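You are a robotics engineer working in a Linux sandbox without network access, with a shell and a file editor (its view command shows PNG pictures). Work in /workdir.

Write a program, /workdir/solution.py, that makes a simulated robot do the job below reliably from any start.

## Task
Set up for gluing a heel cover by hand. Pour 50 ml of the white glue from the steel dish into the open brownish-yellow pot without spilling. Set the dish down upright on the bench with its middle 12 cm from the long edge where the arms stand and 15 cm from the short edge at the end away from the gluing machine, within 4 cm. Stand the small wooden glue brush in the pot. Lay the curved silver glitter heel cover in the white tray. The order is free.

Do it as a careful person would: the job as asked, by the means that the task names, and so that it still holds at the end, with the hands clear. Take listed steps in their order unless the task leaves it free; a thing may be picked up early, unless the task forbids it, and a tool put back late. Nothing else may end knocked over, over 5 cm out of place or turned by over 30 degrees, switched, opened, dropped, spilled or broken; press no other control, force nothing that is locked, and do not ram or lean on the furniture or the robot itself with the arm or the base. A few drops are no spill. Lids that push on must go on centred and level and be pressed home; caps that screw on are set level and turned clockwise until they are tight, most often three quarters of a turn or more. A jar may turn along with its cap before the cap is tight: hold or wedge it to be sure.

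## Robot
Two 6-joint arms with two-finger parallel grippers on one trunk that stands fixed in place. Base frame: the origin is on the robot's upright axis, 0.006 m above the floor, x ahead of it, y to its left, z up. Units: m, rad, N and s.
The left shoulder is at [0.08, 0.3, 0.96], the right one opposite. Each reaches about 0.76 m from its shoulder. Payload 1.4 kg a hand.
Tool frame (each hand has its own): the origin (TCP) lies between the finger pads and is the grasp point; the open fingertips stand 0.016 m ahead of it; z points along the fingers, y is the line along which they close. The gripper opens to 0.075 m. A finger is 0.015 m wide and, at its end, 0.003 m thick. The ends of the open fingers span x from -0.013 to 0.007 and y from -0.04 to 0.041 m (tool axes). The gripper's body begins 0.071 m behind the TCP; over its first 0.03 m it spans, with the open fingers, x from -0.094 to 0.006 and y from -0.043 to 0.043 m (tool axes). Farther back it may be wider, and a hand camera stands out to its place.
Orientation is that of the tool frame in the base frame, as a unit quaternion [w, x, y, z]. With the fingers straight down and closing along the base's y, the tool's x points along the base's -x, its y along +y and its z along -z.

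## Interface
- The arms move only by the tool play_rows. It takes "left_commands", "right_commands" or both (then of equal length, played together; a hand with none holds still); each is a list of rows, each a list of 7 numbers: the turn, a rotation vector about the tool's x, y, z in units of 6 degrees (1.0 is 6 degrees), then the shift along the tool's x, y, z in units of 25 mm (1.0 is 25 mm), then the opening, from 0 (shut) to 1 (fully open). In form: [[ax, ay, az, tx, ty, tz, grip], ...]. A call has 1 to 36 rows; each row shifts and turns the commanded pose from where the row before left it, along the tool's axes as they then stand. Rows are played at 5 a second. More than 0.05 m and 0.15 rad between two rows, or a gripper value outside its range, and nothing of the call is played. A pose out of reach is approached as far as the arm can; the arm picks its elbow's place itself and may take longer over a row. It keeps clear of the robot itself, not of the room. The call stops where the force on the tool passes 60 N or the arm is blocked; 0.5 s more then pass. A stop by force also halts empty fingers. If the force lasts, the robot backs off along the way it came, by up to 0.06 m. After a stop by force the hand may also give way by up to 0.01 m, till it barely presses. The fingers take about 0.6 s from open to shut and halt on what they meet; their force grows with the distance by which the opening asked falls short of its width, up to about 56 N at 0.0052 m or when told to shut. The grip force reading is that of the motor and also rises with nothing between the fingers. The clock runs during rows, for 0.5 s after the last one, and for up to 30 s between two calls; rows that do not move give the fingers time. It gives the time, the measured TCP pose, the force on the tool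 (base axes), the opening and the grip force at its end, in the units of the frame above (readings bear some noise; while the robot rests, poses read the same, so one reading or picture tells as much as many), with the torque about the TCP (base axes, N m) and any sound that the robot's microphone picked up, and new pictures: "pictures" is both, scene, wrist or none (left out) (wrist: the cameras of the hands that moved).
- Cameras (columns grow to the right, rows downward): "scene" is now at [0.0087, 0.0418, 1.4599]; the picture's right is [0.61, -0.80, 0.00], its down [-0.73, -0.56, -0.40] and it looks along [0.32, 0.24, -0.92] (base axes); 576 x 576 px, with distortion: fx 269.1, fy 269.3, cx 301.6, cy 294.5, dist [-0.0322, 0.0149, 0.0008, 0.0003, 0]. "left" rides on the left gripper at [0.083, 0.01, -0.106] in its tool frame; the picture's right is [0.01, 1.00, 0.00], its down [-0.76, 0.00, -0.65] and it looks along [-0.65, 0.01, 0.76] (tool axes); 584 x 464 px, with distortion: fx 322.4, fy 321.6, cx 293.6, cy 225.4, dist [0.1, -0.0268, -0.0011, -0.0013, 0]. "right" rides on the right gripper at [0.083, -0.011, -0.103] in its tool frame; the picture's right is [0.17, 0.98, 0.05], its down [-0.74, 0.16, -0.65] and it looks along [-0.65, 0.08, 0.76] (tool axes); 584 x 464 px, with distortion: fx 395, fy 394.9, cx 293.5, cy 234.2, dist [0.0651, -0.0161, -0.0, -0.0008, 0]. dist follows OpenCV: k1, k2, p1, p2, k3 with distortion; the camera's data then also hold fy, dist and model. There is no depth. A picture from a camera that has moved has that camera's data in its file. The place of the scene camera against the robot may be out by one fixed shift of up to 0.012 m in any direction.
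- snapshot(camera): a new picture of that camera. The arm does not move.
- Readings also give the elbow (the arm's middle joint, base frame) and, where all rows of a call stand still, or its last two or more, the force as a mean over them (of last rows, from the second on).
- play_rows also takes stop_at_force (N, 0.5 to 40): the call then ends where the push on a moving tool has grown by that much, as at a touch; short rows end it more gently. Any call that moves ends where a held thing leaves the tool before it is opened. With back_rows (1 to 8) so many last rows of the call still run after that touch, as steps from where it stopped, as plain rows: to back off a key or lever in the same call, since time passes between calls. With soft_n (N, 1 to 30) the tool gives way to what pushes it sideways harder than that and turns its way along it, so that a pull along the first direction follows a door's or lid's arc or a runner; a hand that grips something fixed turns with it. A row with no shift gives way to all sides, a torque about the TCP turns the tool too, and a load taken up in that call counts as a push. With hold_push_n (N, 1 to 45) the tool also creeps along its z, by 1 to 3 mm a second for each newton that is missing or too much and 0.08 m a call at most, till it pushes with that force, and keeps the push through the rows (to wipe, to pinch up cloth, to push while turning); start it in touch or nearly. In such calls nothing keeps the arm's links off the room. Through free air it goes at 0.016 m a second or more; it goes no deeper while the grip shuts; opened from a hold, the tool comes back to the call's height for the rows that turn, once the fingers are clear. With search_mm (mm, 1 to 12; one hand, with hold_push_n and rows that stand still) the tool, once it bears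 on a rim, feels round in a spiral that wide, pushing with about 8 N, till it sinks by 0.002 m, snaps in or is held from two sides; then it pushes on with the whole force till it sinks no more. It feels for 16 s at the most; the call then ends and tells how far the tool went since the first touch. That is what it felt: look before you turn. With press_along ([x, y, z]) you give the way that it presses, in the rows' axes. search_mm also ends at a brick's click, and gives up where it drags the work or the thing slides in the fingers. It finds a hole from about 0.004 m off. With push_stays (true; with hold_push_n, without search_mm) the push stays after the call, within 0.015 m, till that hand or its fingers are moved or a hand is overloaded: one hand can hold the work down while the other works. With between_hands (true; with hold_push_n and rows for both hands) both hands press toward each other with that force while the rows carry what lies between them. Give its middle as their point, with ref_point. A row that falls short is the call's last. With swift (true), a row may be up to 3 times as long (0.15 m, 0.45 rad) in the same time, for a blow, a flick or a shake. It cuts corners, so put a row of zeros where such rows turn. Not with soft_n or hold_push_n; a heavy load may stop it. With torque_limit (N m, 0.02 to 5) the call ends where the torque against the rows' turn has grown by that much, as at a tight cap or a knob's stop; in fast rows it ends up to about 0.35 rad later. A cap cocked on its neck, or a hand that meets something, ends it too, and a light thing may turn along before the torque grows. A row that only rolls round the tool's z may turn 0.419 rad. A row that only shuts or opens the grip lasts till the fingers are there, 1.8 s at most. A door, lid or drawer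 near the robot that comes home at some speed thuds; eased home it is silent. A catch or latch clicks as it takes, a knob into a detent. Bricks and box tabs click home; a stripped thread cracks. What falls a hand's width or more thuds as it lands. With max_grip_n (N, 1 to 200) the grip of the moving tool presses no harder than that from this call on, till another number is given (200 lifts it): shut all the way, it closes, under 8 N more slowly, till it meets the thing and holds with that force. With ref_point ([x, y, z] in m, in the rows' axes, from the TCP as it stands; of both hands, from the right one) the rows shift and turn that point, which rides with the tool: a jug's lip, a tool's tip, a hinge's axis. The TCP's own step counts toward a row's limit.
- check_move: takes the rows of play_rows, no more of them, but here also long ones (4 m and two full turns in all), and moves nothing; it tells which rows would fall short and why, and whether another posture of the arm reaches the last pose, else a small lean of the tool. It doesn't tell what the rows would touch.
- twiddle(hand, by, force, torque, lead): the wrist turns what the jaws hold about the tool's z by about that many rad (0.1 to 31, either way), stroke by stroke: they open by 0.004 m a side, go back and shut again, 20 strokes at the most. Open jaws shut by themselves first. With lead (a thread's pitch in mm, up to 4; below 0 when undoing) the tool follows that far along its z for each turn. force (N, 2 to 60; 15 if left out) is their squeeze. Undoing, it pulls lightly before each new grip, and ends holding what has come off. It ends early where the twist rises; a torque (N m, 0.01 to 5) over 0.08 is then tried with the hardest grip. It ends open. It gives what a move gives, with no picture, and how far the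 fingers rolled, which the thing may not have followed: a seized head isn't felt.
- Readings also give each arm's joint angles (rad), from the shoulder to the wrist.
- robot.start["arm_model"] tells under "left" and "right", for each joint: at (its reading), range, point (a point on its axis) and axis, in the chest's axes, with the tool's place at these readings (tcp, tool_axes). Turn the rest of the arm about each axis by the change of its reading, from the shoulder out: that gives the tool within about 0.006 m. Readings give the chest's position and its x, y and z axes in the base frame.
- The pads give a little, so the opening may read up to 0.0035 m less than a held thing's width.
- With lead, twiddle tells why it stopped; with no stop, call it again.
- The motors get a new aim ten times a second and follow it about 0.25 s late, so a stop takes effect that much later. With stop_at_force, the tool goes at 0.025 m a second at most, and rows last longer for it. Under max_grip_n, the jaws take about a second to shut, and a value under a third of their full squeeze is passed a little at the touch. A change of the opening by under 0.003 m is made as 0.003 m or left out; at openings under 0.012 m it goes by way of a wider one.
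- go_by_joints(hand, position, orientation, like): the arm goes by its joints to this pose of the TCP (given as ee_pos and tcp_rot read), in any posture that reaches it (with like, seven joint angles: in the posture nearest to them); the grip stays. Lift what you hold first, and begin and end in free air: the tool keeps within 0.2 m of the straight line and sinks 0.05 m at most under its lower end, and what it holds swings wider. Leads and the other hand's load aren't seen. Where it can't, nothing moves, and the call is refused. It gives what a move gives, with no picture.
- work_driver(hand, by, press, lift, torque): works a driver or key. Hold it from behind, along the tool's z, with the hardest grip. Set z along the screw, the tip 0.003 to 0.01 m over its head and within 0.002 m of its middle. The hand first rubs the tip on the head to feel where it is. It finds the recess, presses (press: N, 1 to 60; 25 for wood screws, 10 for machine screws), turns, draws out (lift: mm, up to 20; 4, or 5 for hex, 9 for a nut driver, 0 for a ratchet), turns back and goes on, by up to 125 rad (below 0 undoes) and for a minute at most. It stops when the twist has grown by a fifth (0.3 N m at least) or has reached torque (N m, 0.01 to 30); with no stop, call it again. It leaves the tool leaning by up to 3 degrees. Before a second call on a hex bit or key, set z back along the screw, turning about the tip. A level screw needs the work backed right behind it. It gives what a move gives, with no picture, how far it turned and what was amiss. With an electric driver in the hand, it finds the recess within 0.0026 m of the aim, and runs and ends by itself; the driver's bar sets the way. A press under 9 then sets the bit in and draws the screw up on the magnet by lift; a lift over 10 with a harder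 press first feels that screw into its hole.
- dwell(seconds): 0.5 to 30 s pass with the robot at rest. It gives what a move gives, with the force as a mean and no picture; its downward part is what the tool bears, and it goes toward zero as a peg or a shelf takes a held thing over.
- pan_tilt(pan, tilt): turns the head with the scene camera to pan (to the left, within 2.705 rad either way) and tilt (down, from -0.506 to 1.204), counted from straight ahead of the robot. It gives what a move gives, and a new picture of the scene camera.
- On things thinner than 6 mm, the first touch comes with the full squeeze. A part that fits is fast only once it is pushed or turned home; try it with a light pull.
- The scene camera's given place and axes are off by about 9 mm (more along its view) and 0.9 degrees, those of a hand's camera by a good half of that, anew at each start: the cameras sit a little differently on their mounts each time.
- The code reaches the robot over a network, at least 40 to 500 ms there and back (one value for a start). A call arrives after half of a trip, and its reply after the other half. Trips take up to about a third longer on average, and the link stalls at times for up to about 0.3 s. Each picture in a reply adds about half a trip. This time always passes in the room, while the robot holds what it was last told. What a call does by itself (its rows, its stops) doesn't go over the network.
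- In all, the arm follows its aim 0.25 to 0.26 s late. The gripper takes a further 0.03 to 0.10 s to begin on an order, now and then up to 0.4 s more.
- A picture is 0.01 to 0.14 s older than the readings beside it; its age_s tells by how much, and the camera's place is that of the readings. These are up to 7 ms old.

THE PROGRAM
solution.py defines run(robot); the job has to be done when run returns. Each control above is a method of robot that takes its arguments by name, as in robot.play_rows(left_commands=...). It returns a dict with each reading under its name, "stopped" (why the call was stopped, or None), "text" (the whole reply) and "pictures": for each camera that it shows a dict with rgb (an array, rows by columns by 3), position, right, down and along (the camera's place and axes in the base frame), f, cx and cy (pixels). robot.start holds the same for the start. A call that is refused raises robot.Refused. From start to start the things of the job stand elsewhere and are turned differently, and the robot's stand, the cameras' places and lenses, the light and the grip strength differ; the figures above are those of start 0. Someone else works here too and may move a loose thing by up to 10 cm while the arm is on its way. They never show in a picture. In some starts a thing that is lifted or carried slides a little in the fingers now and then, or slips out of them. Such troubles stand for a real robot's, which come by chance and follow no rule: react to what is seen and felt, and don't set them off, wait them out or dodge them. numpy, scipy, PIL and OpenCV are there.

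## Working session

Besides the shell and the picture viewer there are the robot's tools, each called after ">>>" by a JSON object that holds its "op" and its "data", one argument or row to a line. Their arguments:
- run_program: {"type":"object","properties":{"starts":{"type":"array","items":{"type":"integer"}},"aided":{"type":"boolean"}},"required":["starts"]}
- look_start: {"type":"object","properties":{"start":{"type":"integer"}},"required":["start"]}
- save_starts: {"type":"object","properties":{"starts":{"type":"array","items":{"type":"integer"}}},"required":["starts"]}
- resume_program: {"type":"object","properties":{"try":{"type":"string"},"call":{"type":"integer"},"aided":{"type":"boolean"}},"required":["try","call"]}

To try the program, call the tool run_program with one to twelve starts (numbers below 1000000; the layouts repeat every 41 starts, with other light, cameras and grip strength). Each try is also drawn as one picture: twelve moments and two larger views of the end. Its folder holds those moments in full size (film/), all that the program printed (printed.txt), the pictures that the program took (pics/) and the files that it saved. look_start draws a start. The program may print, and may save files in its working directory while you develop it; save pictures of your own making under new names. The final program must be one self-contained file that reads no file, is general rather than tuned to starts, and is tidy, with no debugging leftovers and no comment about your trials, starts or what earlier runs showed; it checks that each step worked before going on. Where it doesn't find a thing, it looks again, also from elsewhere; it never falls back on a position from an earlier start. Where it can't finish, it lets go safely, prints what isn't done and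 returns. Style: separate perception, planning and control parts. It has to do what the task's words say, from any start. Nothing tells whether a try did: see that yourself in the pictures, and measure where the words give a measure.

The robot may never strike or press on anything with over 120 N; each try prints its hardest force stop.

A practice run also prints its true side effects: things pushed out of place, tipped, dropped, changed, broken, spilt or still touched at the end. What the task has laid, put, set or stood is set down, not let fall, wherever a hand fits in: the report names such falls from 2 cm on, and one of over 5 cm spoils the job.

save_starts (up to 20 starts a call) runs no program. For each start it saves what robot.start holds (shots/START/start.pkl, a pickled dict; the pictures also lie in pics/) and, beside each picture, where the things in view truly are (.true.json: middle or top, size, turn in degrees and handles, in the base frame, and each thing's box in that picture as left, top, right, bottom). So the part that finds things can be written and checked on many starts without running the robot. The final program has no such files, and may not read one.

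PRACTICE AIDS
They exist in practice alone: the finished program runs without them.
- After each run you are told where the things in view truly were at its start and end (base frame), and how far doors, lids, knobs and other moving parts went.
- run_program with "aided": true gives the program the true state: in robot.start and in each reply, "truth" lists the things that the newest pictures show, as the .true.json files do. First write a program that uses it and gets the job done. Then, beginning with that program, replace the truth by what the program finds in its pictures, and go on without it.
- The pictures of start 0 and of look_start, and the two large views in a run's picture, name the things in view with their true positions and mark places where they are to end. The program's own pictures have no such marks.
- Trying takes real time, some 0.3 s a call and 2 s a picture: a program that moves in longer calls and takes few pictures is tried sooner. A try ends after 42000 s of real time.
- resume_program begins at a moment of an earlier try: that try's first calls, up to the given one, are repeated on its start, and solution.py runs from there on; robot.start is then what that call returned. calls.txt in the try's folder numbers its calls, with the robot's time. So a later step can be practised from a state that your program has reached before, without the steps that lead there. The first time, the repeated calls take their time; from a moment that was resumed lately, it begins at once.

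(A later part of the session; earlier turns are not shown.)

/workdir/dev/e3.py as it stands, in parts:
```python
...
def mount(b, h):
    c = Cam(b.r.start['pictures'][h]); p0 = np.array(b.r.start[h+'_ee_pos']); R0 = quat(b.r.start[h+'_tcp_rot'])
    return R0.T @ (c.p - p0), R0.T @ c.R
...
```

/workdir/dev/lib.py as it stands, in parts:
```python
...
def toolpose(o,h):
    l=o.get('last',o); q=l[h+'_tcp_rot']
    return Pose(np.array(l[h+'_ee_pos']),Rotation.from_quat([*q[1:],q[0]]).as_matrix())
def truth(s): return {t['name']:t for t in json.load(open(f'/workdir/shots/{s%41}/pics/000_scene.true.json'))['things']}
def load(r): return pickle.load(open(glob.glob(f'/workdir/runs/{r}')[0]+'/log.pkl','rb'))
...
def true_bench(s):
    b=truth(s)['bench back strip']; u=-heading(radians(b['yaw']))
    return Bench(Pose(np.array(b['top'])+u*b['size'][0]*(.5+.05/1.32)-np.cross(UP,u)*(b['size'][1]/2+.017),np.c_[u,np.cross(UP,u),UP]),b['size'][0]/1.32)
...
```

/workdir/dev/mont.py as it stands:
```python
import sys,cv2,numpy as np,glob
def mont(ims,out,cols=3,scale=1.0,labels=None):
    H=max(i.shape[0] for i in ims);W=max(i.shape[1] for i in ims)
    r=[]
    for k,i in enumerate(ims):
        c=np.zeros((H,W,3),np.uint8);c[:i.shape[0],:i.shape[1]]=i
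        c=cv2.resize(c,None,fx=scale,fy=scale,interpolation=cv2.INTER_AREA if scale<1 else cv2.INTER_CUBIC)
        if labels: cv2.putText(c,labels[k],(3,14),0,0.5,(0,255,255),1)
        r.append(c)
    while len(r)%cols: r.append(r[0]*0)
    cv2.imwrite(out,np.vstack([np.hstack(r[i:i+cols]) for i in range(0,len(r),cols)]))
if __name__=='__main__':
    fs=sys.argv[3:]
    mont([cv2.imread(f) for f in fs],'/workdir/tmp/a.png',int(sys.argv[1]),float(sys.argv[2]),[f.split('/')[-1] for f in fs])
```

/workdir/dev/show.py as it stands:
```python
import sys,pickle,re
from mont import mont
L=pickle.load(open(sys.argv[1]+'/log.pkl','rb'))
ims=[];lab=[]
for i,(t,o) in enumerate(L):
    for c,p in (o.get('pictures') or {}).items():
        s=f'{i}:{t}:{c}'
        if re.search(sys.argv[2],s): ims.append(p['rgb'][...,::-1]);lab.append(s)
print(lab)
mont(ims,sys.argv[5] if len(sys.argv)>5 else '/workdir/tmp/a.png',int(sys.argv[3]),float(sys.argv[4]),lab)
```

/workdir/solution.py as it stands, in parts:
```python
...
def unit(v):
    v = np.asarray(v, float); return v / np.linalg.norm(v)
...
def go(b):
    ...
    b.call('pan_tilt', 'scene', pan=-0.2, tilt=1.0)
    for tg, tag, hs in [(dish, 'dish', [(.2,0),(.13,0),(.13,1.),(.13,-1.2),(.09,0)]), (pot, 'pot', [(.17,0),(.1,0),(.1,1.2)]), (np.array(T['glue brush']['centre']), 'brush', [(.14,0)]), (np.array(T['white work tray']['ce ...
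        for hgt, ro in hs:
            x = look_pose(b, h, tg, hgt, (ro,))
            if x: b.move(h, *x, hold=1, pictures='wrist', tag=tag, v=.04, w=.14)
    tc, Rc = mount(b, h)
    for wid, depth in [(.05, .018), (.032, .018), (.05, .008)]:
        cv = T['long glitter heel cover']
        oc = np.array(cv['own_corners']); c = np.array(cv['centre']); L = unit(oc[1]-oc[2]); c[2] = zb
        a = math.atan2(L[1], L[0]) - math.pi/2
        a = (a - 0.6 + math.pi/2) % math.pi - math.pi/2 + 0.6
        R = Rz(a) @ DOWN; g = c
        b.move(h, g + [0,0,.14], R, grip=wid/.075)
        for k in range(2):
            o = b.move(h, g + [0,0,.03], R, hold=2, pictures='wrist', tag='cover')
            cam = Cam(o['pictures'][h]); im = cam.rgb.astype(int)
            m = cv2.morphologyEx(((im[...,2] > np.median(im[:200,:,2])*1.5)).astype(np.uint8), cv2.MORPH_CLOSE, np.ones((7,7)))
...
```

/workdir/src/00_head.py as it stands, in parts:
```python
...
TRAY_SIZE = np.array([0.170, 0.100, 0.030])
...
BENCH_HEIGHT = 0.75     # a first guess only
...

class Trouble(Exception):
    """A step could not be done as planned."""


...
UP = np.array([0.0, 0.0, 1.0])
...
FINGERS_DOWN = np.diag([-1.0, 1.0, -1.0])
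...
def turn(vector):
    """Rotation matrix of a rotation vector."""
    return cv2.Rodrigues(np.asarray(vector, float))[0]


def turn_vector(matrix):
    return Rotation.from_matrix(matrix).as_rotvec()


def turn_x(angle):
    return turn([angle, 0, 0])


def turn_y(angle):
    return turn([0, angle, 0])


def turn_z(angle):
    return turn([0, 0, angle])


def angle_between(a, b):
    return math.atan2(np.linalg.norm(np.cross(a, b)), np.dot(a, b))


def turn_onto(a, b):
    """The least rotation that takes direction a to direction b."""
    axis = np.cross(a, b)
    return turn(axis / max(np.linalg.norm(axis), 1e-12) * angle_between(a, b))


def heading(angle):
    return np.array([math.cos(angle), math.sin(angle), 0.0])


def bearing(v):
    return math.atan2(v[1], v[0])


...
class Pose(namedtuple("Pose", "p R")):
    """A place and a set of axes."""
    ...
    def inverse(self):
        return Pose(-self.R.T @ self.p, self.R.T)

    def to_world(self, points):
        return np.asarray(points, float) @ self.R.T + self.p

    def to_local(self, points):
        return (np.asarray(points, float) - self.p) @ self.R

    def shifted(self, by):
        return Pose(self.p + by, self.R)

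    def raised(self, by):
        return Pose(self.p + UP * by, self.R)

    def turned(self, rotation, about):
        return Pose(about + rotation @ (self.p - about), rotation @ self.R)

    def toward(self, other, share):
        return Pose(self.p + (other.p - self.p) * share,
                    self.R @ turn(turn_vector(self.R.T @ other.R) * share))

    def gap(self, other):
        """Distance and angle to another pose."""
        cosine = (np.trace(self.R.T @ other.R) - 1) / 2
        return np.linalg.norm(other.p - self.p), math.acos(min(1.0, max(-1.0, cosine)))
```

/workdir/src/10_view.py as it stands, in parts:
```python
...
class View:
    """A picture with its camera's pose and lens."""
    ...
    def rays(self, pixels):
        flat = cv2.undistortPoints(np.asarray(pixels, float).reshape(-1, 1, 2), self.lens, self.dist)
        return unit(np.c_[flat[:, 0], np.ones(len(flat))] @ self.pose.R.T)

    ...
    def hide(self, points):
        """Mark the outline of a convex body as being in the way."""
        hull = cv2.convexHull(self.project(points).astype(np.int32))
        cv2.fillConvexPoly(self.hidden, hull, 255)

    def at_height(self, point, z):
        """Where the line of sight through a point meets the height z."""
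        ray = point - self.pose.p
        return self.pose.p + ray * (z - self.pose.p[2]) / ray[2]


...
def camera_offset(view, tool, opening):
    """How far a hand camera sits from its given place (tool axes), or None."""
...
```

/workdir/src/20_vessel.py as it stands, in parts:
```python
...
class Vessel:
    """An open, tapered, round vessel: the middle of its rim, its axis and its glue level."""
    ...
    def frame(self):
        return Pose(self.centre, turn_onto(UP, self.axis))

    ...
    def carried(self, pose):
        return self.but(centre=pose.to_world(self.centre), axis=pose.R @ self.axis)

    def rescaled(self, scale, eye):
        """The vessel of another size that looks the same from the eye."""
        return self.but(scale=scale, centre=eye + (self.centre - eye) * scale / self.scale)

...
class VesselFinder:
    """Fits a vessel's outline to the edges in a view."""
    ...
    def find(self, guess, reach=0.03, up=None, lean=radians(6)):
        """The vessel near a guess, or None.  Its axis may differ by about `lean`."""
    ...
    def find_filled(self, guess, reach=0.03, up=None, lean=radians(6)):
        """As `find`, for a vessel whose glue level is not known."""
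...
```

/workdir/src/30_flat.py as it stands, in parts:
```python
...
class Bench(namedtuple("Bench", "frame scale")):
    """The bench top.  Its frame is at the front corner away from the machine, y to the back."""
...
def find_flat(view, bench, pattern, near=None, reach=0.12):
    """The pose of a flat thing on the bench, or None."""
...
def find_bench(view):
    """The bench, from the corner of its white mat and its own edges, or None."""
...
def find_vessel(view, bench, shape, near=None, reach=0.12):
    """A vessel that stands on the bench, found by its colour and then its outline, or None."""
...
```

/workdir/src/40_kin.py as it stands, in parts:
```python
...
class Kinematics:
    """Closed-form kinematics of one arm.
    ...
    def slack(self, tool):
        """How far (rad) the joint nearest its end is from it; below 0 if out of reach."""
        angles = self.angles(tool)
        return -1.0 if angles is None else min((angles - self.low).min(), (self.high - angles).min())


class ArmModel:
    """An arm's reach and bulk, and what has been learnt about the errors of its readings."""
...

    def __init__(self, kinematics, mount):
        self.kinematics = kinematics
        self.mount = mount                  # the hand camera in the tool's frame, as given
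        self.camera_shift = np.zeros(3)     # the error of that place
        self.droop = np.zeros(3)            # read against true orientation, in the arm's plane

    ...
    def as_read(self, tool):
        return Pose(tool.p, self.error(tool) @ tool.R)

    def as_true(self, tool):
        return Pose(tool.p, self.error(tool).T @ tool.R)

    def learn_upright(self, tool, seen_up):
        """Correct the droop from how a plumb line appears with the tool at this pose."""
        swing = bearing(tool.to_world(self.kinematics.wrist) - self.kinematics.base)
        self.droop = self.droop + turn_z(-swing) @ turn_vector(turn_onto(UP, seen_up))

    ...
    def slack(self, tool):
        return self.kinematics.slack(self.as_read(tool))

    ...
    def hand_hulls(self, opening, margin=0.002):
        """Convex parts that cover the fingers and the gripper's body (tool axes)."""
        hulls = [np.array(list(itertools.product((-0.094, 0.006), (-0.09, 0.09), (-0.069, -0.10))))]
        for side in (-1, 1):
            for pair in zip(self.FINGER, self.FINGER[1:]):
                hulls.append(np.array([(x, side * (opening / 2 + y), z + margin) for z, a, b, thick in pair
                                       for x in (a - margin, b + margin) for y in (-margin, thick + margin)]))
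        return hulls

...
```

```bash
cd /workdir/dev && python - <<'E' | sed 's/  */ /g'
from lib import *
import collections
D=collections.defaultdict(list)
for s in range(40):
    tb=true_bench(s)
    for c in ('scene','left','right'):
        for t in json.load(open(f'../shots/{s}/pics/000_{c}.true.json'))['things']:
            p=t.get('centre',t.get('top'))
            D[t['name']].append(np.r_[tb.frame.to_local(p)[:2]/tb.scale,(t.get('foot_top_z',[0,p[2]])[1]-tb.z)/tb.scale,p[:2],max(t.get('size',[0])[:2])])
for n,v in D.items():
    v=np.array(v); print(n,len(v),v.min(0)[:2].round(2),v.max(0)[:2].round(2),'h',v[:,2].max().round(2),'w',v[:,5].max().round(2),'world',v.min(0)[3:5].round(2),v.max(0)[3:5].round(2))
E
```

```text
steel glue dish 120 [-0.32 0.06] [-0.22 0.18] h 0.04 w 0.11 world [ 0.4 -0.4] [ 0.75 -0.12]
yellow glue pot 120 [-0.47 0.1 ] [-0.37 0.21] h 0.09 w 0.08 world [ 0.38 -0.22] [ 0.65 -0.03]
bench back strip 120 [-0.71 0.13] [-0.71 0.13] h 0.0 w 1.36 world [0.24 0. ] [0.35 0.16]
glue brush 120 [-0.5 0.02] [-0.26 0.17] h 0.01 w 0.12 world [ 0.27 -0.32] [ 0.59 -0.1 ]
long glitter heel cover 120 [-0.55 0.12] [-0.55 0.12] h 0.0 w 0.0 world [ 0.32 -0.13] [0.47 0.03]
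white work tray 120 [-0.82 0.06] [-0.65 0.19] h 0.03 w 0.18 world [ 0.19 -0.03] [0.34 0.24]
rubber stamp 120 [-0.72 0.29] [-0.65 0.36] h 0.08 w 0.06 world [0.36 0.08] [0.5 0.27]
batch card 120 [-0.83 0.31] [-0.83 0.32] h 0.01 w 0.1 world [0.26 0.21] [0.5 0.37]
glued block of batch cards 120 [-0.83 0.31] [-0.82 0.31] h 0.01 w 0.11 world [0.26 0.21] [0.49 0.36]
large shoe heel 195 [-0.7 0.29] [-0.5 0.58] h 0.05 w 0.06 world [ 0.46 -0.03] [0.68 0.45]
tally sheet 102 [-0.85 0.45] [-0.84 0.45] h 0.01 w 0.0 world [0.34 0.3 ] [0.62 0.48]
tally book 96 [-0.84 0.46] [-0.84 0.47] h 0.01 w 0.21 world [0.35 0.32] [0.52 0.49]
small shoe heel 90 [-0.61 0.29] [-0.29 0.35] h 0.02 w 0.05 world [ 0.44 -0.25] [0.6 0.17]
medium shoe heel 105 [-0.83 0.28] [-0.22 0.61] h 0.02 w 0.06 world [ 0.5 -0.32] [0.66 0.52]
yellow pull ring 90 [-0.97 0.39] [-0.94 0.44] h 0.01 w 0.07 world [0.27 0.37] [0.59 0.5 ]
glue pot lid 63 [-0.99 0.48] [-0.99 0.48] h 0.01 w 0.08 world [0.27 0.44] [0.44 0.56]
wooden mallet 27 [-1.09 0.45] [-1.08 0.46] h 0.12 w 0.41 world [0.22 0.5 ] [0.6 0.6]
tangle of rubber bands 18 [-1.13 0.42] [-1.11 0.48] h 0.03 w 0.08 world [0.22 0.5 ] [0.34 0.6 ]
green scrap tray 3 [-0.12 0.34] [-0.12 0.34] h 0.04 w 0.13 world [ 0.57 -0.44] [ 0.57 -0.44]
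```

```bash
cd /workdir/dev && python show.py ../runs/004_start28 '^(16|18|43|55|61|66|67|71):' 4 0.66
```

```text
['16:lift:right', '18:over:right', '43:pour29:right', '55:pour35:right', '61:pour38:right', '66:L38c:left', '67:back:right', '71:after:right']
```

View /workdir/tmp/a.png

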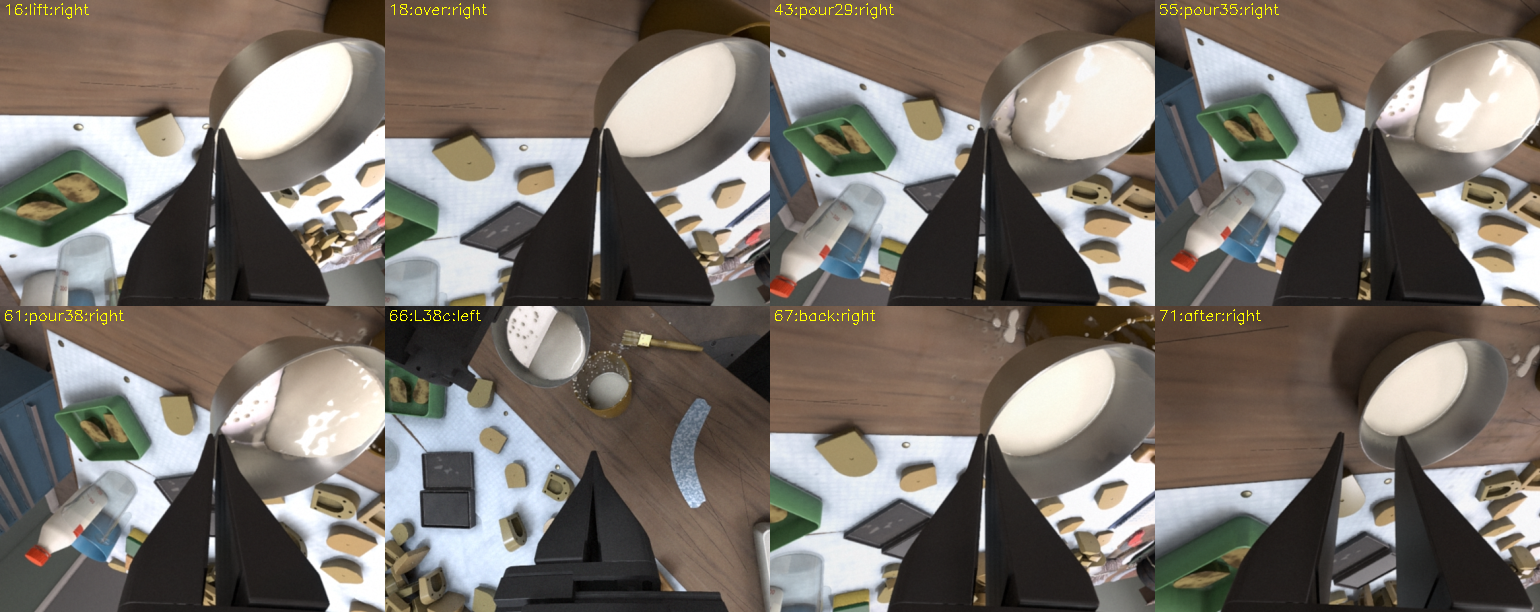

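```bash
cd /workdir && cat > src/50_room.py <<'E'
# ---- the room and free moves ------------------------------------------------
TRUNK = np.array([(-0.07, -0.42, 0.70), (0.175, 0.42, 0.90)])
# Boxes in the bench's frame at scale 1: the top, then what stands on the mat, the machine, the shelves.
BENCH_BOXES = np.array([[(-1.5, 0.0, -0.8), (0.0, 1.0, 0.0)], [(-1.5, 0.23, 0.0), (0.0, 1.0, 0.025)],
                        [(-0.2, 0.27, 0.0), (0.0, 1.0, 0.045)], [(-1.5, 0.27, 0.0), (-0.55, 1.0, 0.09)],
                        [(-1.5, 0.45, 0.0), (0.0, 1.0, 0.13)], [(-0.3, 0.45, 0.0), (0.0, 1.0, 0.25)],
                        [(-1.5, 0.45, 0.0), (-1.15, 1.0, 0.40)], [(0.2, 0.0, -0.8), (0.8, 1.0, 0.8)]])
SEAT = 0.003        # how far the bench's boxes are drawn in, since fingers work on its top


def box_distance(points, box):
    beyond = np.maximum(box[0] - points, points - box[1])
    return np.linalg.norm(np.maximum(beyond, 0), axis=-1) + np.minimum(beyond.max(-1), 0)


def box_corners(box):
    return np.array(list(itertools.product(*np.transpose(box))))


def vessel_distance(points, vessel):
    """Distance to a vessel, taken as solid."""
    x, y, z = vessel.frame.to_local(points).T
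    radius = vessel.radius + vessel.flare * np.clip(z, -vessel.height, 0)
    beyond = np.c_[np.hypot(x, y) - radius, np.maximum(z, -vessel.height - z)]
    return np.linalg.norm(np.maximum(beyond, 0), axis=1) + np.minimum(beyond.max(1), 0)


class Room:
    """What an arm has to keep clear of."""

    def __init__(self, bench=None, vessels=(), tray=None, balls=None):
        self.bench, self.tray, self.balls = bench, tray, balls
        self.vessels = [vessel for vessel in vessels if vessel is not None]

    def clearance(self, balls):
        points = balls[:, :3]
        gaps = [box_distance(points, TRUNK)] + [vessel_distance(points, v) for v in self.vessels]
        if self.bench is None:
            gaps.append(points[:, 2] - BENCH_HEIGHT - 0.16)
        else:
            local = self.bench.frame.to_local(points)[:, None]
            gaps.append(box_distance(local, BENCH_BOXES.swapaxes(0, 1) * self.bench.scale).min(1))
        if self.tray is not None:
            box = TRAY_SIZE * self.bench.scale * np.array([(-0.5, -0.5, -1), (0.5, 0.5, 0)])
            gaps.append(box_distance(self.tray.to_local(points), box))
        if self.balls is not None:
            gaps.append((np.linalg.norm(points[:, None] - self.balls[:, :3], axis=2) - self.balls[:, 3]).min(1))
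        return (np.min(gaps, axis=0) - balls[:, 3]).min()


def straight(start, end):
    """Closely spaced poses on the straight way between two."""
    distance, angle = start.gap(end)
    count = int(max(distance / 0.02, angle / 0.12)) + 1
    return [start.toward(end, share) for share in np.linspace(0, 1, count + 1)]


def tip_balls(opening):
    return np.array([(0.0, side * (opening / 2 + 0.003), 0.006, 0.010) for side in (-1, 1)])


def free_gap(model, room, tool, opening, load=np.zeros((0, 4))):
    """The clearance of the whole arm, with its fingertips and a load (balls in tool axes)."""
    ends = np.vstack([tip_balls(opening), load])
    return room.clearance(np.vstack([model.balls(tool, opening), np.c_[tool.to_world(ends[:, :3]), ends[:, 3]]]))


def plan_route(model, room, start, goal, opening, load=np.zeros((0, 4))):
    """A way through free air by the joints, arched over whatever is in between."""
    first, last = (model.kinematics.angles(model.as_read(pose)) for pose in (start, goal))
    if first is None or last is None:
        raise Trouble("a pose is out of reach")
    shares = np.linspace(0, 1, int(abs(last - first).max() / 0.08) + 6)
    ends = [min(free_gap(model, room, pose, opening, load) - 0.003, 0.03) for pose in (start, goal)]
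    wanted = np.interp(shares, [0, 0.3, 0.7, 1], [ends[0], 0.03, 0.03, ends[1]])
    if start.gap(goal)[0] < 0.05:
        wanted = np.minimum(wanted, min(ends))
    routes = []
    for arch in np.arange(0, 0.65, 0.08):
        angles = first + shares[:, None] * (last - first)
        angles[:, 1] -= arch * abs(np.sin(np.pi * shares)) ** 0.6
        poses = [model.as_true(model.kinematics.tool(a)) for a in angles]
        spare = min(free_gap(model, room, pose, opening, load) - least for pose, least in zip(poses, wanted))
        if spare >= 0:
            return poses[1:-1] + [goal]
        routes.append((spare, poses[1:-1] + [goal]))
    spare, poses = max(routes, key=lambda route: route[0])
    if spare < -0.02:
        raise Trouble("no clear way for the arm")
    return poses


def hand_axes(outward, pitch=0.0, roll=0.0):
    """Fingers down with the camera toward the shoulder, then leant outward and rolled."""
    return turn_z(outward) @ turn_y(-pitch) @ FINGERS_DOWN @ turn_z(roll)


def plan_rest(model):
    """Where an arm waits, high and out of the head camera's way."""
    swing, out = (0.4, 0.29) if model.kinematics.base[1] > 0 else (-0.95, 0.30)
    return Pose(model.kinematics.base + heading(swing) * out + UP * 0.06, hand_axes(swing, 0.15))


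def plan_look(model, room, target, distance, radius, facing=None):
    """A pose whose camera shows a thing past the fingers, if it can with its back to `facing`."""
    outward = model.outward(target)
    slant = max(radians(22), model.sight_limit + math.asin(radius / distance))
    offset = model.mount.p + distance * np.array([-math.sin(slant), 0, math.cos(slant)])
    liked = 0.0 if facing is None else math.remainder(outward - facing, math.pi)
    options = itertools.product(np.arange(-0.2, 1.2, 0.1), liked + np.arange(-8, 9) * 0.25)
    for pitch, roll in sorted(options, key=lambda o: abs(o[0]) + 0.6 * abs(o[1] - liked)):
        axes = hand_axes(outward, pitch, roll)
        tool = Pose(target - axes @ offset, axes)
        if model.slack(tool) > 0.1 and free_gap(model, room, tool, FULL_OPENING) > 0.03:
            return tool
    raise Trouble("no pose to look from")


E
cat > src/70_arm.py <<'E'
# =============================================================================
# Control
# =============================================================================
ROW_TIME, ROW_TURN, ROW_SHIFT, MOST_ROWS = 0.2, radians(6), 0.025, 36


class Link:
    """The robot's controls, with the latest readings kept."""

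    def __init__(self, robot):
        self.robot, self.readings = robot, dict(robot.start)

    def call(self, control, **arguments):
        try:
            reply = getattr(self.robot, control)(**arguments)
        except self.robot.Refused as refusal:
            raise Trouble(f"the robot refused {control}: {refusal}") from refusal
        self.readings.update(reply)
        return reply


def paced(poses, speed, spin):
    """One pose a row along a path, easing in and out of the given top speeds."""
    gaps = [a.gap(b) for a, b in zip(poses, poses[1:])]
    times = np.r_[0, np.cumsum([max(distance / speed, angle / spin, 1e-6) for distance, angle in gaps])]
    count = math.ceil(times[-1] / ROW_TIME + 1.0)
    pace = np.minimum(np.minimum(np.arange(count), np.arange(count)[::-1]) * 0.5 + 0.5, 1.0)
    places = np.interp(np.cumsum(pace) / pace.sum() * times[-1], times, np.arange(len(poses)))
    legs = np.minimum(places.astype(int), len(poses) - 2)
    return [poses[leg].toward(poses[leg + 1], place - leg) for leg, place in zip(legs, places)]


class Arm:
    """Moves one arm through true poses and reads its sensors."""

    def __init__(self, link, side):
        self.link, self.side = link, side
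        start = link.readings
        self.aim = self.read_pose           # the commanded pose
        self.trim = np.zeros(3)             # added to commands, against the joints' friction
        self.grip = self.opening            # the commanded opening
        camera = View(start["pictures"].get(side) or link.call("snapshot", camera=side)["pictures"][side])
        camera.pose = self.aim.inverse() @ camera.pose
        self.model = ArmModel(Kinematics(start["arm_model"][side], np.array(start["chest position"])), camera)
        self.camera_shifts = []

    def reading(self, name):
        return self.link.readings[f"{self.side}_{name}"]

    @property
    def read_pose(self):
        return Pose(np.array(self.reading("ee_pos"), float),
                    Rotation.from_quat(np.roll(self.reading("tcp_rot"), -1)).as_matrix())

    @property
    def pose(self):
        return self.model.as_true(self.read_pose)

    @property
    def goal(self):
        """The true pose that was last asked for."""
        return self.model.as_true(self.aim).shifted(-self.trim)

    @property
    def opening(self):
        return self.reading("grip_width")

    @property
    def balls(self):
        return self.model.balls(self.pose, self.opening)

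    def play(self, aims, **options):
        """Send one row for each commanded pose."""
        for first in range(0, len(aims), MOST_ROWS):
            rows = []
            for aim in aims[first:first + MOST_ROWS]:
                step, self.aim = self.aim.inverse() @ aim, aim
                rows.append(np.r_[turn_vector(step.R) / ROW_TURN, step.p / ROW_SHIFT,
                                  np.clip(self.grip / FULL_OPENING, 0, 1)].tolist())
            reply = self.link.call("play_rows", **{f"{self.side}_commands": rows}, **options)
            if reply["stopped"] or "out of reach" in reply["text"]:
                self.aim, self.trim = self.read_pose, np.zeros(3)
                raise Trouble(f"the {self.side} arm stopped: {reply['stopped'] or 'out of reach'}")

    def follow(self, *paths, speed=0.1, spin=0.5, wait=0.0):
        """Go along paths (each a pose or a list of poses), slowing down between them."""
        aims = [self.aim]
        for path in paths:
            poses = [path] if isinstance(path, Pose) else path
            aims += paced([aims[-1]] + [self.model.as_read(p.shifted(self.trim)) for p in poses], speed, spin)
        if min(map(self.model.kinematics.slack, aims[1:])) < min(self.model.kinematics.slack(self.aim), 0):
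            raise Trouble(f"a move is out of the {self.side} arm's reach")
        self.play(aims[1:] + aims[-1:] * round(wait / ROW_TIME))

    def travel(self, room, goal, load=np.zeros((0, 4))):
        """Go to a pose through free air."""
        route = plan_route(self.model, room, self.goal, goal, max(self.opening, self.grip), load)
        self.trim = np.zeros(3)
        self.follow(route, speed=0.22, spin=0.7)

    def settle(self, within=0.002):
        """Take up what friction has left of the way to the goal."""
        goal = self.goal
        for _ in range(3):
            miss = goal.p - self.pose.p
            if np.linalg.norm(miss) < within or np.linalg.norm(self.trim + miss) > 0.025:
                return
            self.trim = self.trim + 0.85 * miss
            self.follow(goal)

    def set_grip(self, opening, wait=0.4):
        self.grip = opening
        self.play([self.aim] * (1 + round(wait / ROW_TIME)))

    def look(self):
        """A view from the hand's camera, at its true pose and with the hand masked."""
        view = View(self.link.call("snapshot", camera=self.side)["pictures"][self.side])
        view.pose = self.pose @ self.model.mount
        if self.opening > 0.045 and len(self.camera_shifts) < 5:
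            shift = camera_offset(view, self.pose, self.opening)
            if shift is not None:
                self.camera_shifts.append(shift)
                self.model.camera_shift = np.median(self.camera_shifts, axis=0)
        view.pose = self.model.camera(self.pose)
        for hull in self.model.hand_hulls(self.opening):
            view.hide(self.pose.to_world(hull))
        return view


E
python - <<'E'
p='src/40_kin.py'; s=open(p).read()
s=s.replace('''    def __init__(self, kinematics, mount):
        self.kinematics = kinematics
        self.mount = mount                  # the hand camera in the tool's frame, as given
''','''    def __init__(self, kinematics, camera):
        self.kinematics = kinematics
        self.mount = camera.pose            # the hand camera in the tool's frame, as given
        top = camera.rays([camera.lens[0, 2], 12])[0]
        self.sight_limit = math.atan2(-top[0], top[2])      # the picture's top, from the tool's z
''')
s=s.replace("(-0.094, 0.006), (-0.09, 0.09), (-0.069, -0.10)","(-0.094, 0.012), (-0.09, 0.09), (-0.064, -0.10)")
open(p,'w').write(s)
p='src/00_head.py'; s=open(p).read()
s=s.replace('''

class Trouble''','''
FULL_OPENING = 0.075


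class Trouble''')
open(p,'w').write(s)
p='src/50_room.py'; s=open(p).read()
s=s.replace("SEAT = 0.003        # how far the bench's boxes are drawn in, since fingers work on its top\n","")
open(p,'w').write(s)
E
grep -n "out of reach" -r runs/005_start0/printed.txt | head -2; cd dev; python - <<'E'
from lib import *
L=load('003*')
for t,o in L:
    if 'reach' in o['text'] or o.get('stopped'): print(t,repr(o['text'][:330]),o.get('stopped'))
E
```

```text
play_rows 'clock: 5.3\nleft_ee_pos: [0.2757, 0.3629, 1.0331]\nleft_tcp_rot: [0.001, -0.13, 0.991, -0.001]\nleft_ft_force: [3.6, 1.7, 2.0]\nleft_moment: [-0.02, 0.02, -0.03]\nleft_grip_width: 0.075\nleft_finger_force: 0.1\nleft_joint angles: [-0.281, 0.003, 0.0, 1.609, 1.527, 1.569, -0.019]\nleft_elbow: [0.08, 0.3059, 1.2239]\nleft hand out of reach' None
play_rows 'clock: 9.6\nleft_ee_pos: [0.2755, 0.3628, 1.0334]\nleft_tcp_rot: [0.001, -0.13, 0.991, -0.001]\nleft_ft_force: [1.4, 0.1, -0.6]\nleft_moment: [-0.01, -0.03, 0.01]\nleft_grip_width: 0.075\nleft_finger_force: 0.1\nleft_joint angles: [-0.281, 0.002, 0.0, 1.609, 1.527, 1.569, -0.021]\nleft_elbow: [0.08, 0.3059, 1.2239]\nright_ee_pos: [0.2056' None
touch 'clock: 59.8\nleft_ee_pos: [0.2756, 0.3626, 1.0332]\nleft_tcp_rot: [0.001, -0.13, 0.991, -0.001]\nleft_ft_force: [-0.1, -0.6, 0.4]\nleft_moment: [-0.01, 0.0, -0.01]\nleft_grip_width: 0.075\nleft_finger_force: 0.2\nleft_joint angles: [-0.281, 0.003, 0.0, 1.611, 1.527, 1.569, -0.019]\nleft_elbow: [0.08, 0.3059, 1.2239]\nright_ee_pos: [0.322' stopped in row 6 (right hand): the force on the tool changed by as much as was asked; the commanded pose now lies on the row's line, as far along as the tool got
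```

```bash
cd /workdir && cat > src/80_scene.py <<'E'
# =============================================================================
# The job
# =============================================================================
HEAD_TURNS = [(-0.2, 1.0), (-0.55, 0.9), (0.2, 1.1)]     # pan and tilt
COVER_MATCH, BRUSH_MATCH, TRAY_MATCH = 0.5, 0.4, 0.45


class Workplace:
    """Keeps what is known of the bench and its things, and looks to keep it true."""

    def __init__(self, link, hand, other):
        self.link, self.hand, self.other = link, hand, other
        self.bench = None
        self.places = {}                    # vessels by their shape, poses of flat things by name
        self.head_shift = np.zeros(3)       # brings the head camera into line with the hand's

    def room(self, without=(), arm=None):
        known = {key: place for key, place in self.places.items() if key not in without}
        still = self.hand if arm is self.other else self.other
        return Room(self.bench, [known.get(DISH), known.get(POT)], known.get(TRAY.name), still.balls)

    def rest(self, arm):
        arm.travel(self.room(arm=arm), plan_rest(arm.model))

    def head_view(self, pan, tilt):
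        view = View(self.link.call("pan_tilt", pan=pan, tilt=tilt)["pictures"]["scene"])
        view.hide(box_corners(TRUNK))
        corners = unit(np.array([c for c in itertools.product((-1, 0, 1), repeat=3) if any(c)]))
        for ball in np.vstack([self.hand.balls, self.other.balls]):
            view.hide(ball[:3] + corners * ball[3])
        view.pose = view.pose.shifted(self.head_shift)
        return view

    def survey(self):
        """Find the bench and the things on it with the head camera."""
        self.rest(self.other)
        self.rest(self.hand)
        for pan, tilt in HEAD_TURNS:
            view = self.head_view(pan, tilt)
            self.bench = self.bench or find_bench(view)
            if self.bench is None:
                continue
            for shape in (DISH, POT):
                vessel = find_vessel(view, self.bench, shape)
                if vessel is not None:
                    self.places[shape] = vessel.but(
                        centre=view.at_height(vessel.centre, self.bench.z + vessel.height), axis=UP)
            for pattern in (COVER, BRUSH, TRAY):
                self.places[pattern.name] = find_flat(view, self.bench, pattern).pose
            if len(self.places) == 5:
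                return


E
cat > dev/shim.py <<'E'

# ---- dev shim ----
import pickle, time, traceback
np.set_printoptions(precision=4, suppress=True, linewidth=170)
class Proxy:
    def __init__(s, robot):
        s._r = robot; s.start = robot.start; s.Refused = robot.Refused; s.log = [('start', dict(robot.start))]; s.T = {}; s.tag = ''
        s.last = dict(robot.start); s.note(robot.start); s.t0 = time.time(); s.extra = {}
    def note(s, o):
        for x in o.get('truth') or []: s.T[x['name']] = x
    def __getattr__(s, name):
        f = getattr(s._r, name)
        def g(**k):
            t = time.time(); o = f(**k); d = dict(o); s.note(o)
            if 'left_ee_pos' in o: s.last = {a: b for a, b in o.items() if a not in ('pictures', 'truth', 'text')}
            d.update(last=s.last, args=k, control=name, wall=(t - s.t0, time.time() - t),
                     stack='/'.join(f.name for f in traceback.extract_stack()[-7:-1]))
            for a, b in s.extra.items(): d[a] = b()
            s.log.append((s.tag, d)); return o
        return g
    def save(s): pickle.dump(s.log, open('log.pkl', 'wb')); print('wall', round(time.time() - s.t0), 'clock', s.last['clock'], 'calls', len(s.log))
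E
cat > dev/e4.py <<'E'
def run(robot):
    r = Proxy(robot)
    try: go(r)
    except Exception: traceback.print_exc(file=__import__('sys').stdout)
    finally: r.save()
def mm(v): return (np.asarray(v) * 1000).round(1)
def go(r):
    T = r.T; link = Link(r); h = Arm(link, 'right'); l = Arm(link, 'left'); w = Workplace(link, h, l); m = h.model
    r.extra = dict(aim=lambda: tuple(h.aim), droop=lambda: m.droop.copy(), shift=lambda: m.camera_shift.copy())
    r.tag = 'survey'; w.survey(); h.grip = FULL_OPENING
    r.tag = 'dish'; rough = w.places[DISH]; seen = []
    for dist in (.42, .21):
        d = w.places[DISH]
        h.travel(w.room(), plan_look(m, w.room(), d.centre, dist, .06)); v = h.look()
        d = VesselFinder(v).find_filled(d, .06 if not seen else .03)
        seen.append((h.read_pose, d.carried(v.pose.inverse()))); m.learn_upright(h.pose, d.axis)
        w.places[DISH] = seen[-1][1].carried(m.camera(h.pose))
    cams = [m.camera(m.as_true(p)) for p, d in seen]; ds = [d.carried(c) for (p, d), c in zip(seen, cams)]
    rays = [turn_onto(d.axis, UP) @ (d.centre - c.p) for d, c in zip(ds, cams)]
    k = (cams[1].p - cams[0].p) @ (rays[0] - rays[1]) / np.sum((rays[0] - rays[1]) ** 2)
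    s = w.bench.scale * (1 + k) / 2; d = ds[1].rescaled(s, cams[1].p); w.places[DISH] = d
    print('scale head', round(w.bench.scale, 4), 'wrist', round(w.bench.scale * k, 4), 'true', round(T['bench back strip']['size'][0] / 1.32, 4), 'droop', np.degrees(m.droop).round(1), 'shift', mm(h.camera_shifts))
    w.head_shift = (d.centre - UP * d.height) - (rough.centre - UP * rough.height); w.bench = Bench(w.bench.frame.shifted(w.head_shift), s)
    for key in (COVER.name, BRUSH.name, TRAY.name): w.places[key] = w.places[key].shifted(w.head_shift)
    w.places[POT].centre += w.head_shift
    print('head shift', mm(w.head_shift), 'dish err', mm(d.centre - UP * d.height / 2 - T['steel glue dish']['centre']))
    def see(pat, dist):
        p = w.places[pat.name]
        h.travel(w.room(), plan_look(m, w.room(), p.p, dist, .06, bearing(p.R[:, 1]))); f = find_flat(h.look(), w.bench, pat, p.p)
        print(pat.name, mm(f.pose.p - p.p), round(f.size, 3), round(f.score, 2)); w.places[pat.name] = f.pose; return f.pose
    def st(tag): print(' ', tag, 'lag', mm(h.pose.p - h.goal.p), np.degrees(turn_vector(h.goal.R.T @ h.pose.R)).round(1), 'z', mm(h.pose.p[2] - w.bench.z), 'F', h.reading('ft_force'), 'g', mm(h.opening), h.reading('finger_force'))
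    def cv(): c = T['long glitter heel cover']; print('  cover', c['centre'], c['top_z'], c.get('lies_open'), [x[2] for x in c['own_corners']])
    r.tag = 'tray'; tray = see(TRAY, .36)
    for width, depth in [(.045, .012), (.030, .020), (.055, .030)]:
        r.tag = 'cover'; h.grip = FULL_OPENING; cover = see(COVER, .26)
        opts = []
        for flip, flip2, pitch in itertools.product((0, np.pi), (0, np.pi), np.radians([0, -10, 10, -20, 20, -30, 30])):
            R = turn_z(flip + np.pi / 2) @ FINGERS_DOWN
            rel = Pose(np.array([0, -.003, 0]) - R @ [.002, 0, TIP_AHEAD], R)
            g = cover @ rel; put = tray @ Pose(np.array([0, 0, -.027]), turn_z(flip2)) @ Pose(np.array([0, .008, 0]), np.eye(3)) @ rel
            put = put.turned(turn(np.cross(heading(m.outward(put.p)), UP) * pitch), put.to_world([0, 0, TIP_AHEAD]))
            sl = min(m.slack(p.raised(z)) for p in (g, put) for z in (-.02, .1)); cl = min(w.room().clearance(m.balls(p, o)) for p, o in ((g, width), (put, .03)))
            if sl > .03: opts.append((min(sl, .2) + min(cl, .015) * 30 - abs(pitch) * .3, sl, cl, pitch, g, put))
        _, sl, cl, pitch, g, put = max(opts, key=lambda o: o[0]); print('slack', round(sl, 2), 'clear', mm(cl), 'pitch', round(pitch, 2))
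        h.grip = width; h.travel(w.room(), g.raised(.04)); h.follow(g.raised(.012)); h.settle(); st('over')
        h.follow(g.raised(-depth), speed=.03, wait=.2); st('press'); r.tag = 'press'; h.look()
        for o in np.arange(width - .008, 0, -.008): h.grip = o; h.play([h.aim])
        h.set_grip(0); st('pinch'); r.tag = 'pinch'; h.look()
        h.follow(g.raised(.11), speed=.08); st('lift'); r.tag = 'lift'; h.look(); cv()
        if T['long glitter heel cover']['top_z'] > w.bench.z + .05:
            l.travel(w.room(arm=l), plan_look(l.model, w.room(arm=l), h.pose.p, .45, .06)) if False else None
            w.head_view(*HEAD_TURNS[0])
            h.travel(w.room(), put.raised(.11)); r.tag = 'carry'; h.look(); cv()
            h.follow(put.raised(.05)); h.settle(); h.look(); h.follow(put.raised(.004), speed=.04); st('put'); r.tag = 'put'; h.look(); cv()
            h.set_grip(.045); h.look(); h.follow(put.raised(.11)); r.tag = 'left'; h.look(); cv(); print('tray', T['white work tray'])
            break
    h.grip = FULL_OPENING; r.tag = 'pot'; p = w.places[POT]
    h.travel(w.room(), plan_look(m, w.room(), p.centre - UP * .03, .27, .06)); v = h.look(); p2 = VesselFinder(v).find(p, .03)
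    print('pot', mm(p2.centre - p.centre), p2.axis, round(p2.support, 2)); pot = w.places[POT] = p2.but(centre=v.at_height(p2.centre, w.bench.z + p2.height), axis=UP)
    r.tag = 'brush'; brush = see(BRUSH, .25); opts = []
    for flip, lean in itertools.product((0, np.pi), np.radians([0, 15, 30, 45])):
        R = turn_y(-lean) @ turn_z(flip) @ FINGERS_DOWN; rel = Pose(np.array([-.04, 0, -.003]) - R @ [0, 0, .011], R); g = brush @ rel
        if min(m.slack(g.raised(z)) for z in (-.02, .08)) < .05 or w.room().clearance(m.balls(g, .03)) < .002: continue
        for az, spin in itertools.product(np.radians(np.arange(0, 360, 30)), repeat=2):
            B = turn_z(az) @ turn_y(np.pi / 2 + radians(15)) @ turn_x(spin)
            b = Pose(pot.centre - UP * (pot.height - .003) - B[:, 0] * BRUSH_LENGTH / 2 * s, B); put = b @ rel
            sl = min(m.slack(put.raised(z)) for z in (-.01, .11))
            if sl > .05: opts.append((min(sl, .2) + min(w.room().clearance(m.balls(put, .03)), .015) * 30 - abs(lean - .5) * .3 - put.R[2, 2] * .1, flip, lean, g, put))
    sc, flip, lean, g, put = max(opts, key=lambda o: o[0]); print('brush', len(opts), round(sc, 2), flip, round(lean, 2), put.R[:, 2])
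    h.grip = .03; h.travel(w.room(), g.raised(.05)); h.follow(g.raised(.016)); h.settle(); st('over'); h.look()
    h.follow(g.raised(-.003), speed=.03); st('down'); h.follow(g.raised(-.008), speed=.03); st('down'); h.set_grip(0); st('grip'); h.look()
    h.follow(g.raised(.08)); r.tag = 'blift'; h.look(); print(T['glue brush'])
    load = np.c_[g.to_local(brush.to_world([(x, 0, 0) for x in (0, .025, .05)])), [.012] * 3]
    h.travel(w.room(), put.raised(.11), load); h.follow(put.raised(.09)); h.settle(); r.tag = 'bover'; h.look(); print(T['glue brush'])
    h.follow(put, speed=.05); h.settle(); st('in'); h.look(); print(T['glue brush']); h.set_grip(.03); h.look()
    h.follow(put.shifted(-put.R[:, 2] * .04 + UP * .02)); h.look(); print(T['glue brush'], T['yellow glue pot']['centre'])
    r.tag = 'joints'; st('before'); a = h.read_pose
    link.call('go_by_joints', hand='right', position=h.reading('ee_pos'), orientation=h.reading('tcp_rot'), like=h.reading('joint angles')); h.aim = a; h.trim *= 0; st('joints')
    h.follow(h.goal.raised(.03)); st('up'); h.follow(h.goal.raised(-.03)); st('down')
    w.rest(h); st('rest'); r.tag = 'end'; w.head_view(*HEAD_TURNS[0])
E
cat > dev/build.sh <<'E'
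#!/bin/bash
cd /workdir; cat src/[0-9]*.py > solution.py
for f in "$@"; do cat dev/$f >> solution.py; done
python -m py_compile solution.py && wc -l solution.py
E
chmod +x dev/build.sh; dev/build.sh shim.py e4.py
cat > dev/t_park.py <<'E'
from lib import *
class Fake:
    Refused=KeyError
    def __init__(s,st): s.start=st; s.st=dict(st); s.n=0
    def play_rows(s,**k):
        for h in ('left','right'):
            if h+'_commands' in k:
                P=toolpose(s.st,h)
                for r in k[h+'_commands']:
                    r=np.array(r); assert np.linalg.norm(r[:3])*ROW_TURN<.15 and np.linalg.norm(r[3:6])*ROW_SHIFT<.05,r
                    P=P@Pose(r[3:6]*ROW_SHIFT,turn(r[:3]*ROW_TURN)); s.n+=1
                s.st[h+'_ee_pos']=P.p; s.st[h+'_tcp_rot']=np.roll(Rotation.from_matrix(P.R).as_quat(),1)
        return dict(s.st,stopped=None,text='')
if __name__=='__main__':
  for s in range(40):
    r=Fake(pickle.load(open(f'../shots/{s}/start.pkl','rb'))); link=Link(r); h=Arm(link,'right'); l=Arm(link,'left'); w=Workplace(link,h,l); t0=time.time()
    try:
        w.rest(l); w.rest(h); n=r.n; T=truth(s); w.bench=b=true_bench(s)
        for sh,nm in ((DISH,'steel glue dish'),(POT,'yellow glue pot')): w.places[sh]=Vessel(sh,b.scale,T[nm]['centre']+UP*sh.height/2)
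        out=[]
        for nm,d in [('steel glue dish',.42),('steel glue dish',.21),('white work tray',.36),('long glitter heel cover',.26),('yellow glue pot',.27),('glue brush',.25)]:
            p=plan_look(h.model,w.room(),np.array(T[nm]['centre']),d,.06); h.travel(w.room(),p); out.append(round(np.degrees(angle_between(-UP,p.R[:,2]))))
        print(s,n,r.n,out,round(time.time()-t0,2))
    except Trouble as e: print(s,e)
E
cd dev; python t_park.py | paste - - 
```

```text
1198 solution.py
0 17 60 [17, 17, 11, 0, 11, 0] 0.07	1 19 61 [11, 6, 6, 0, 6, 0] 0.06
2 17 59 [17, 17, 6, 0, 11, 0] 0.07	3 17 62 [23, 34, 6, 6, 23, 6] 0.07
4 17 60 [17, 23, 11, 0, 11, 0] 0.07	5 18 66 [23, 34, 6, 6, 17, 6] 0.06
6 17 60 [17, 11, 6, 0, 6, 0] 0.07	7 17 62 [17, 23, 11, 0, 17, 0] 0.07
8 14 56 [17, 17, 6, 0, 11, 0] 0.05	9 18 63 [17, 17, 11, 0, 11, 0] 0.06
10 14 59 [17, 23, 6, 0, 11, 0] 0.06	11 17 59 [17, 17, 6, 6, 17, 0] 0.07
12 17 57 [11, 6, 0, 0, 6, 0] 0.07	13 19 64 [11, 11, 11, 0, 6, 0] 0.06
14 17 64 [17, 29, 6, 0, 11, 6] 0.07	15 21 68 [17, 23, 6, 0, 11, 0] 0.07
16 17 65 [23, 23, 11, 0, 11, 17] 0.06	17 17 64 [23, 29, 11, 0, 17, 6] 0.07
18 16 60 [17, 23, 11, 0, 6, 6] 0.05	19 14 57 [17, 23, 6, 0, 11, 0] 0.05
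20 17 60 [17, 17, 11, 0, 6, 0] 0.06	21 17 64 [17, 17, 6, 0, 11, 0] 0.08
22 17 63 [11, 0, 17, 0, 0, 0] 0.08	23 17 63 [23, 29, 11, 6, 23, 6] 0.06
24 17 61 [17, 17, 11, 0, 11, 0] 0.07	25 17 60 [23, 29, 11, 6, 17, 0] 0.07
26 17 66 [23, 29, 17, 6, 17, 6] 0.07	27 17 60 [17, 11, 11, 0, 17, 0] 0.06
28 14 54 [6, 0, 17, 0, 0, 0] 0.06	29 15 61 [17, 17, 6, 0, 0, 6] 0.05
30 17 60 [17, 11, 6, 0, 11, 11] 0.07	31 17 58 [17, 23, 11, 0, 11, 0] 0.06
32 13 58 [11, 6, 6, 0, 0, 0] 0.06	33 17 60 [17, 11, 11, 0, 11, 0] 0.06
34 13 56 [11, 0, 0, 0, 0, 0] 0.05	35 17 64 [17, 6, 6, 0, 6, 0] 0.08
36 16 57 [17, 11, 11, 0, 11, 0] 0.06	37 17 68 [29, 40, 11, 6, 29, 11] 0.08
38 16 57 [17, 11, 6, 0, 6, 0] 0.07	39 20 62 [11, 17, 6, 0, 0, 0] 0.05
```

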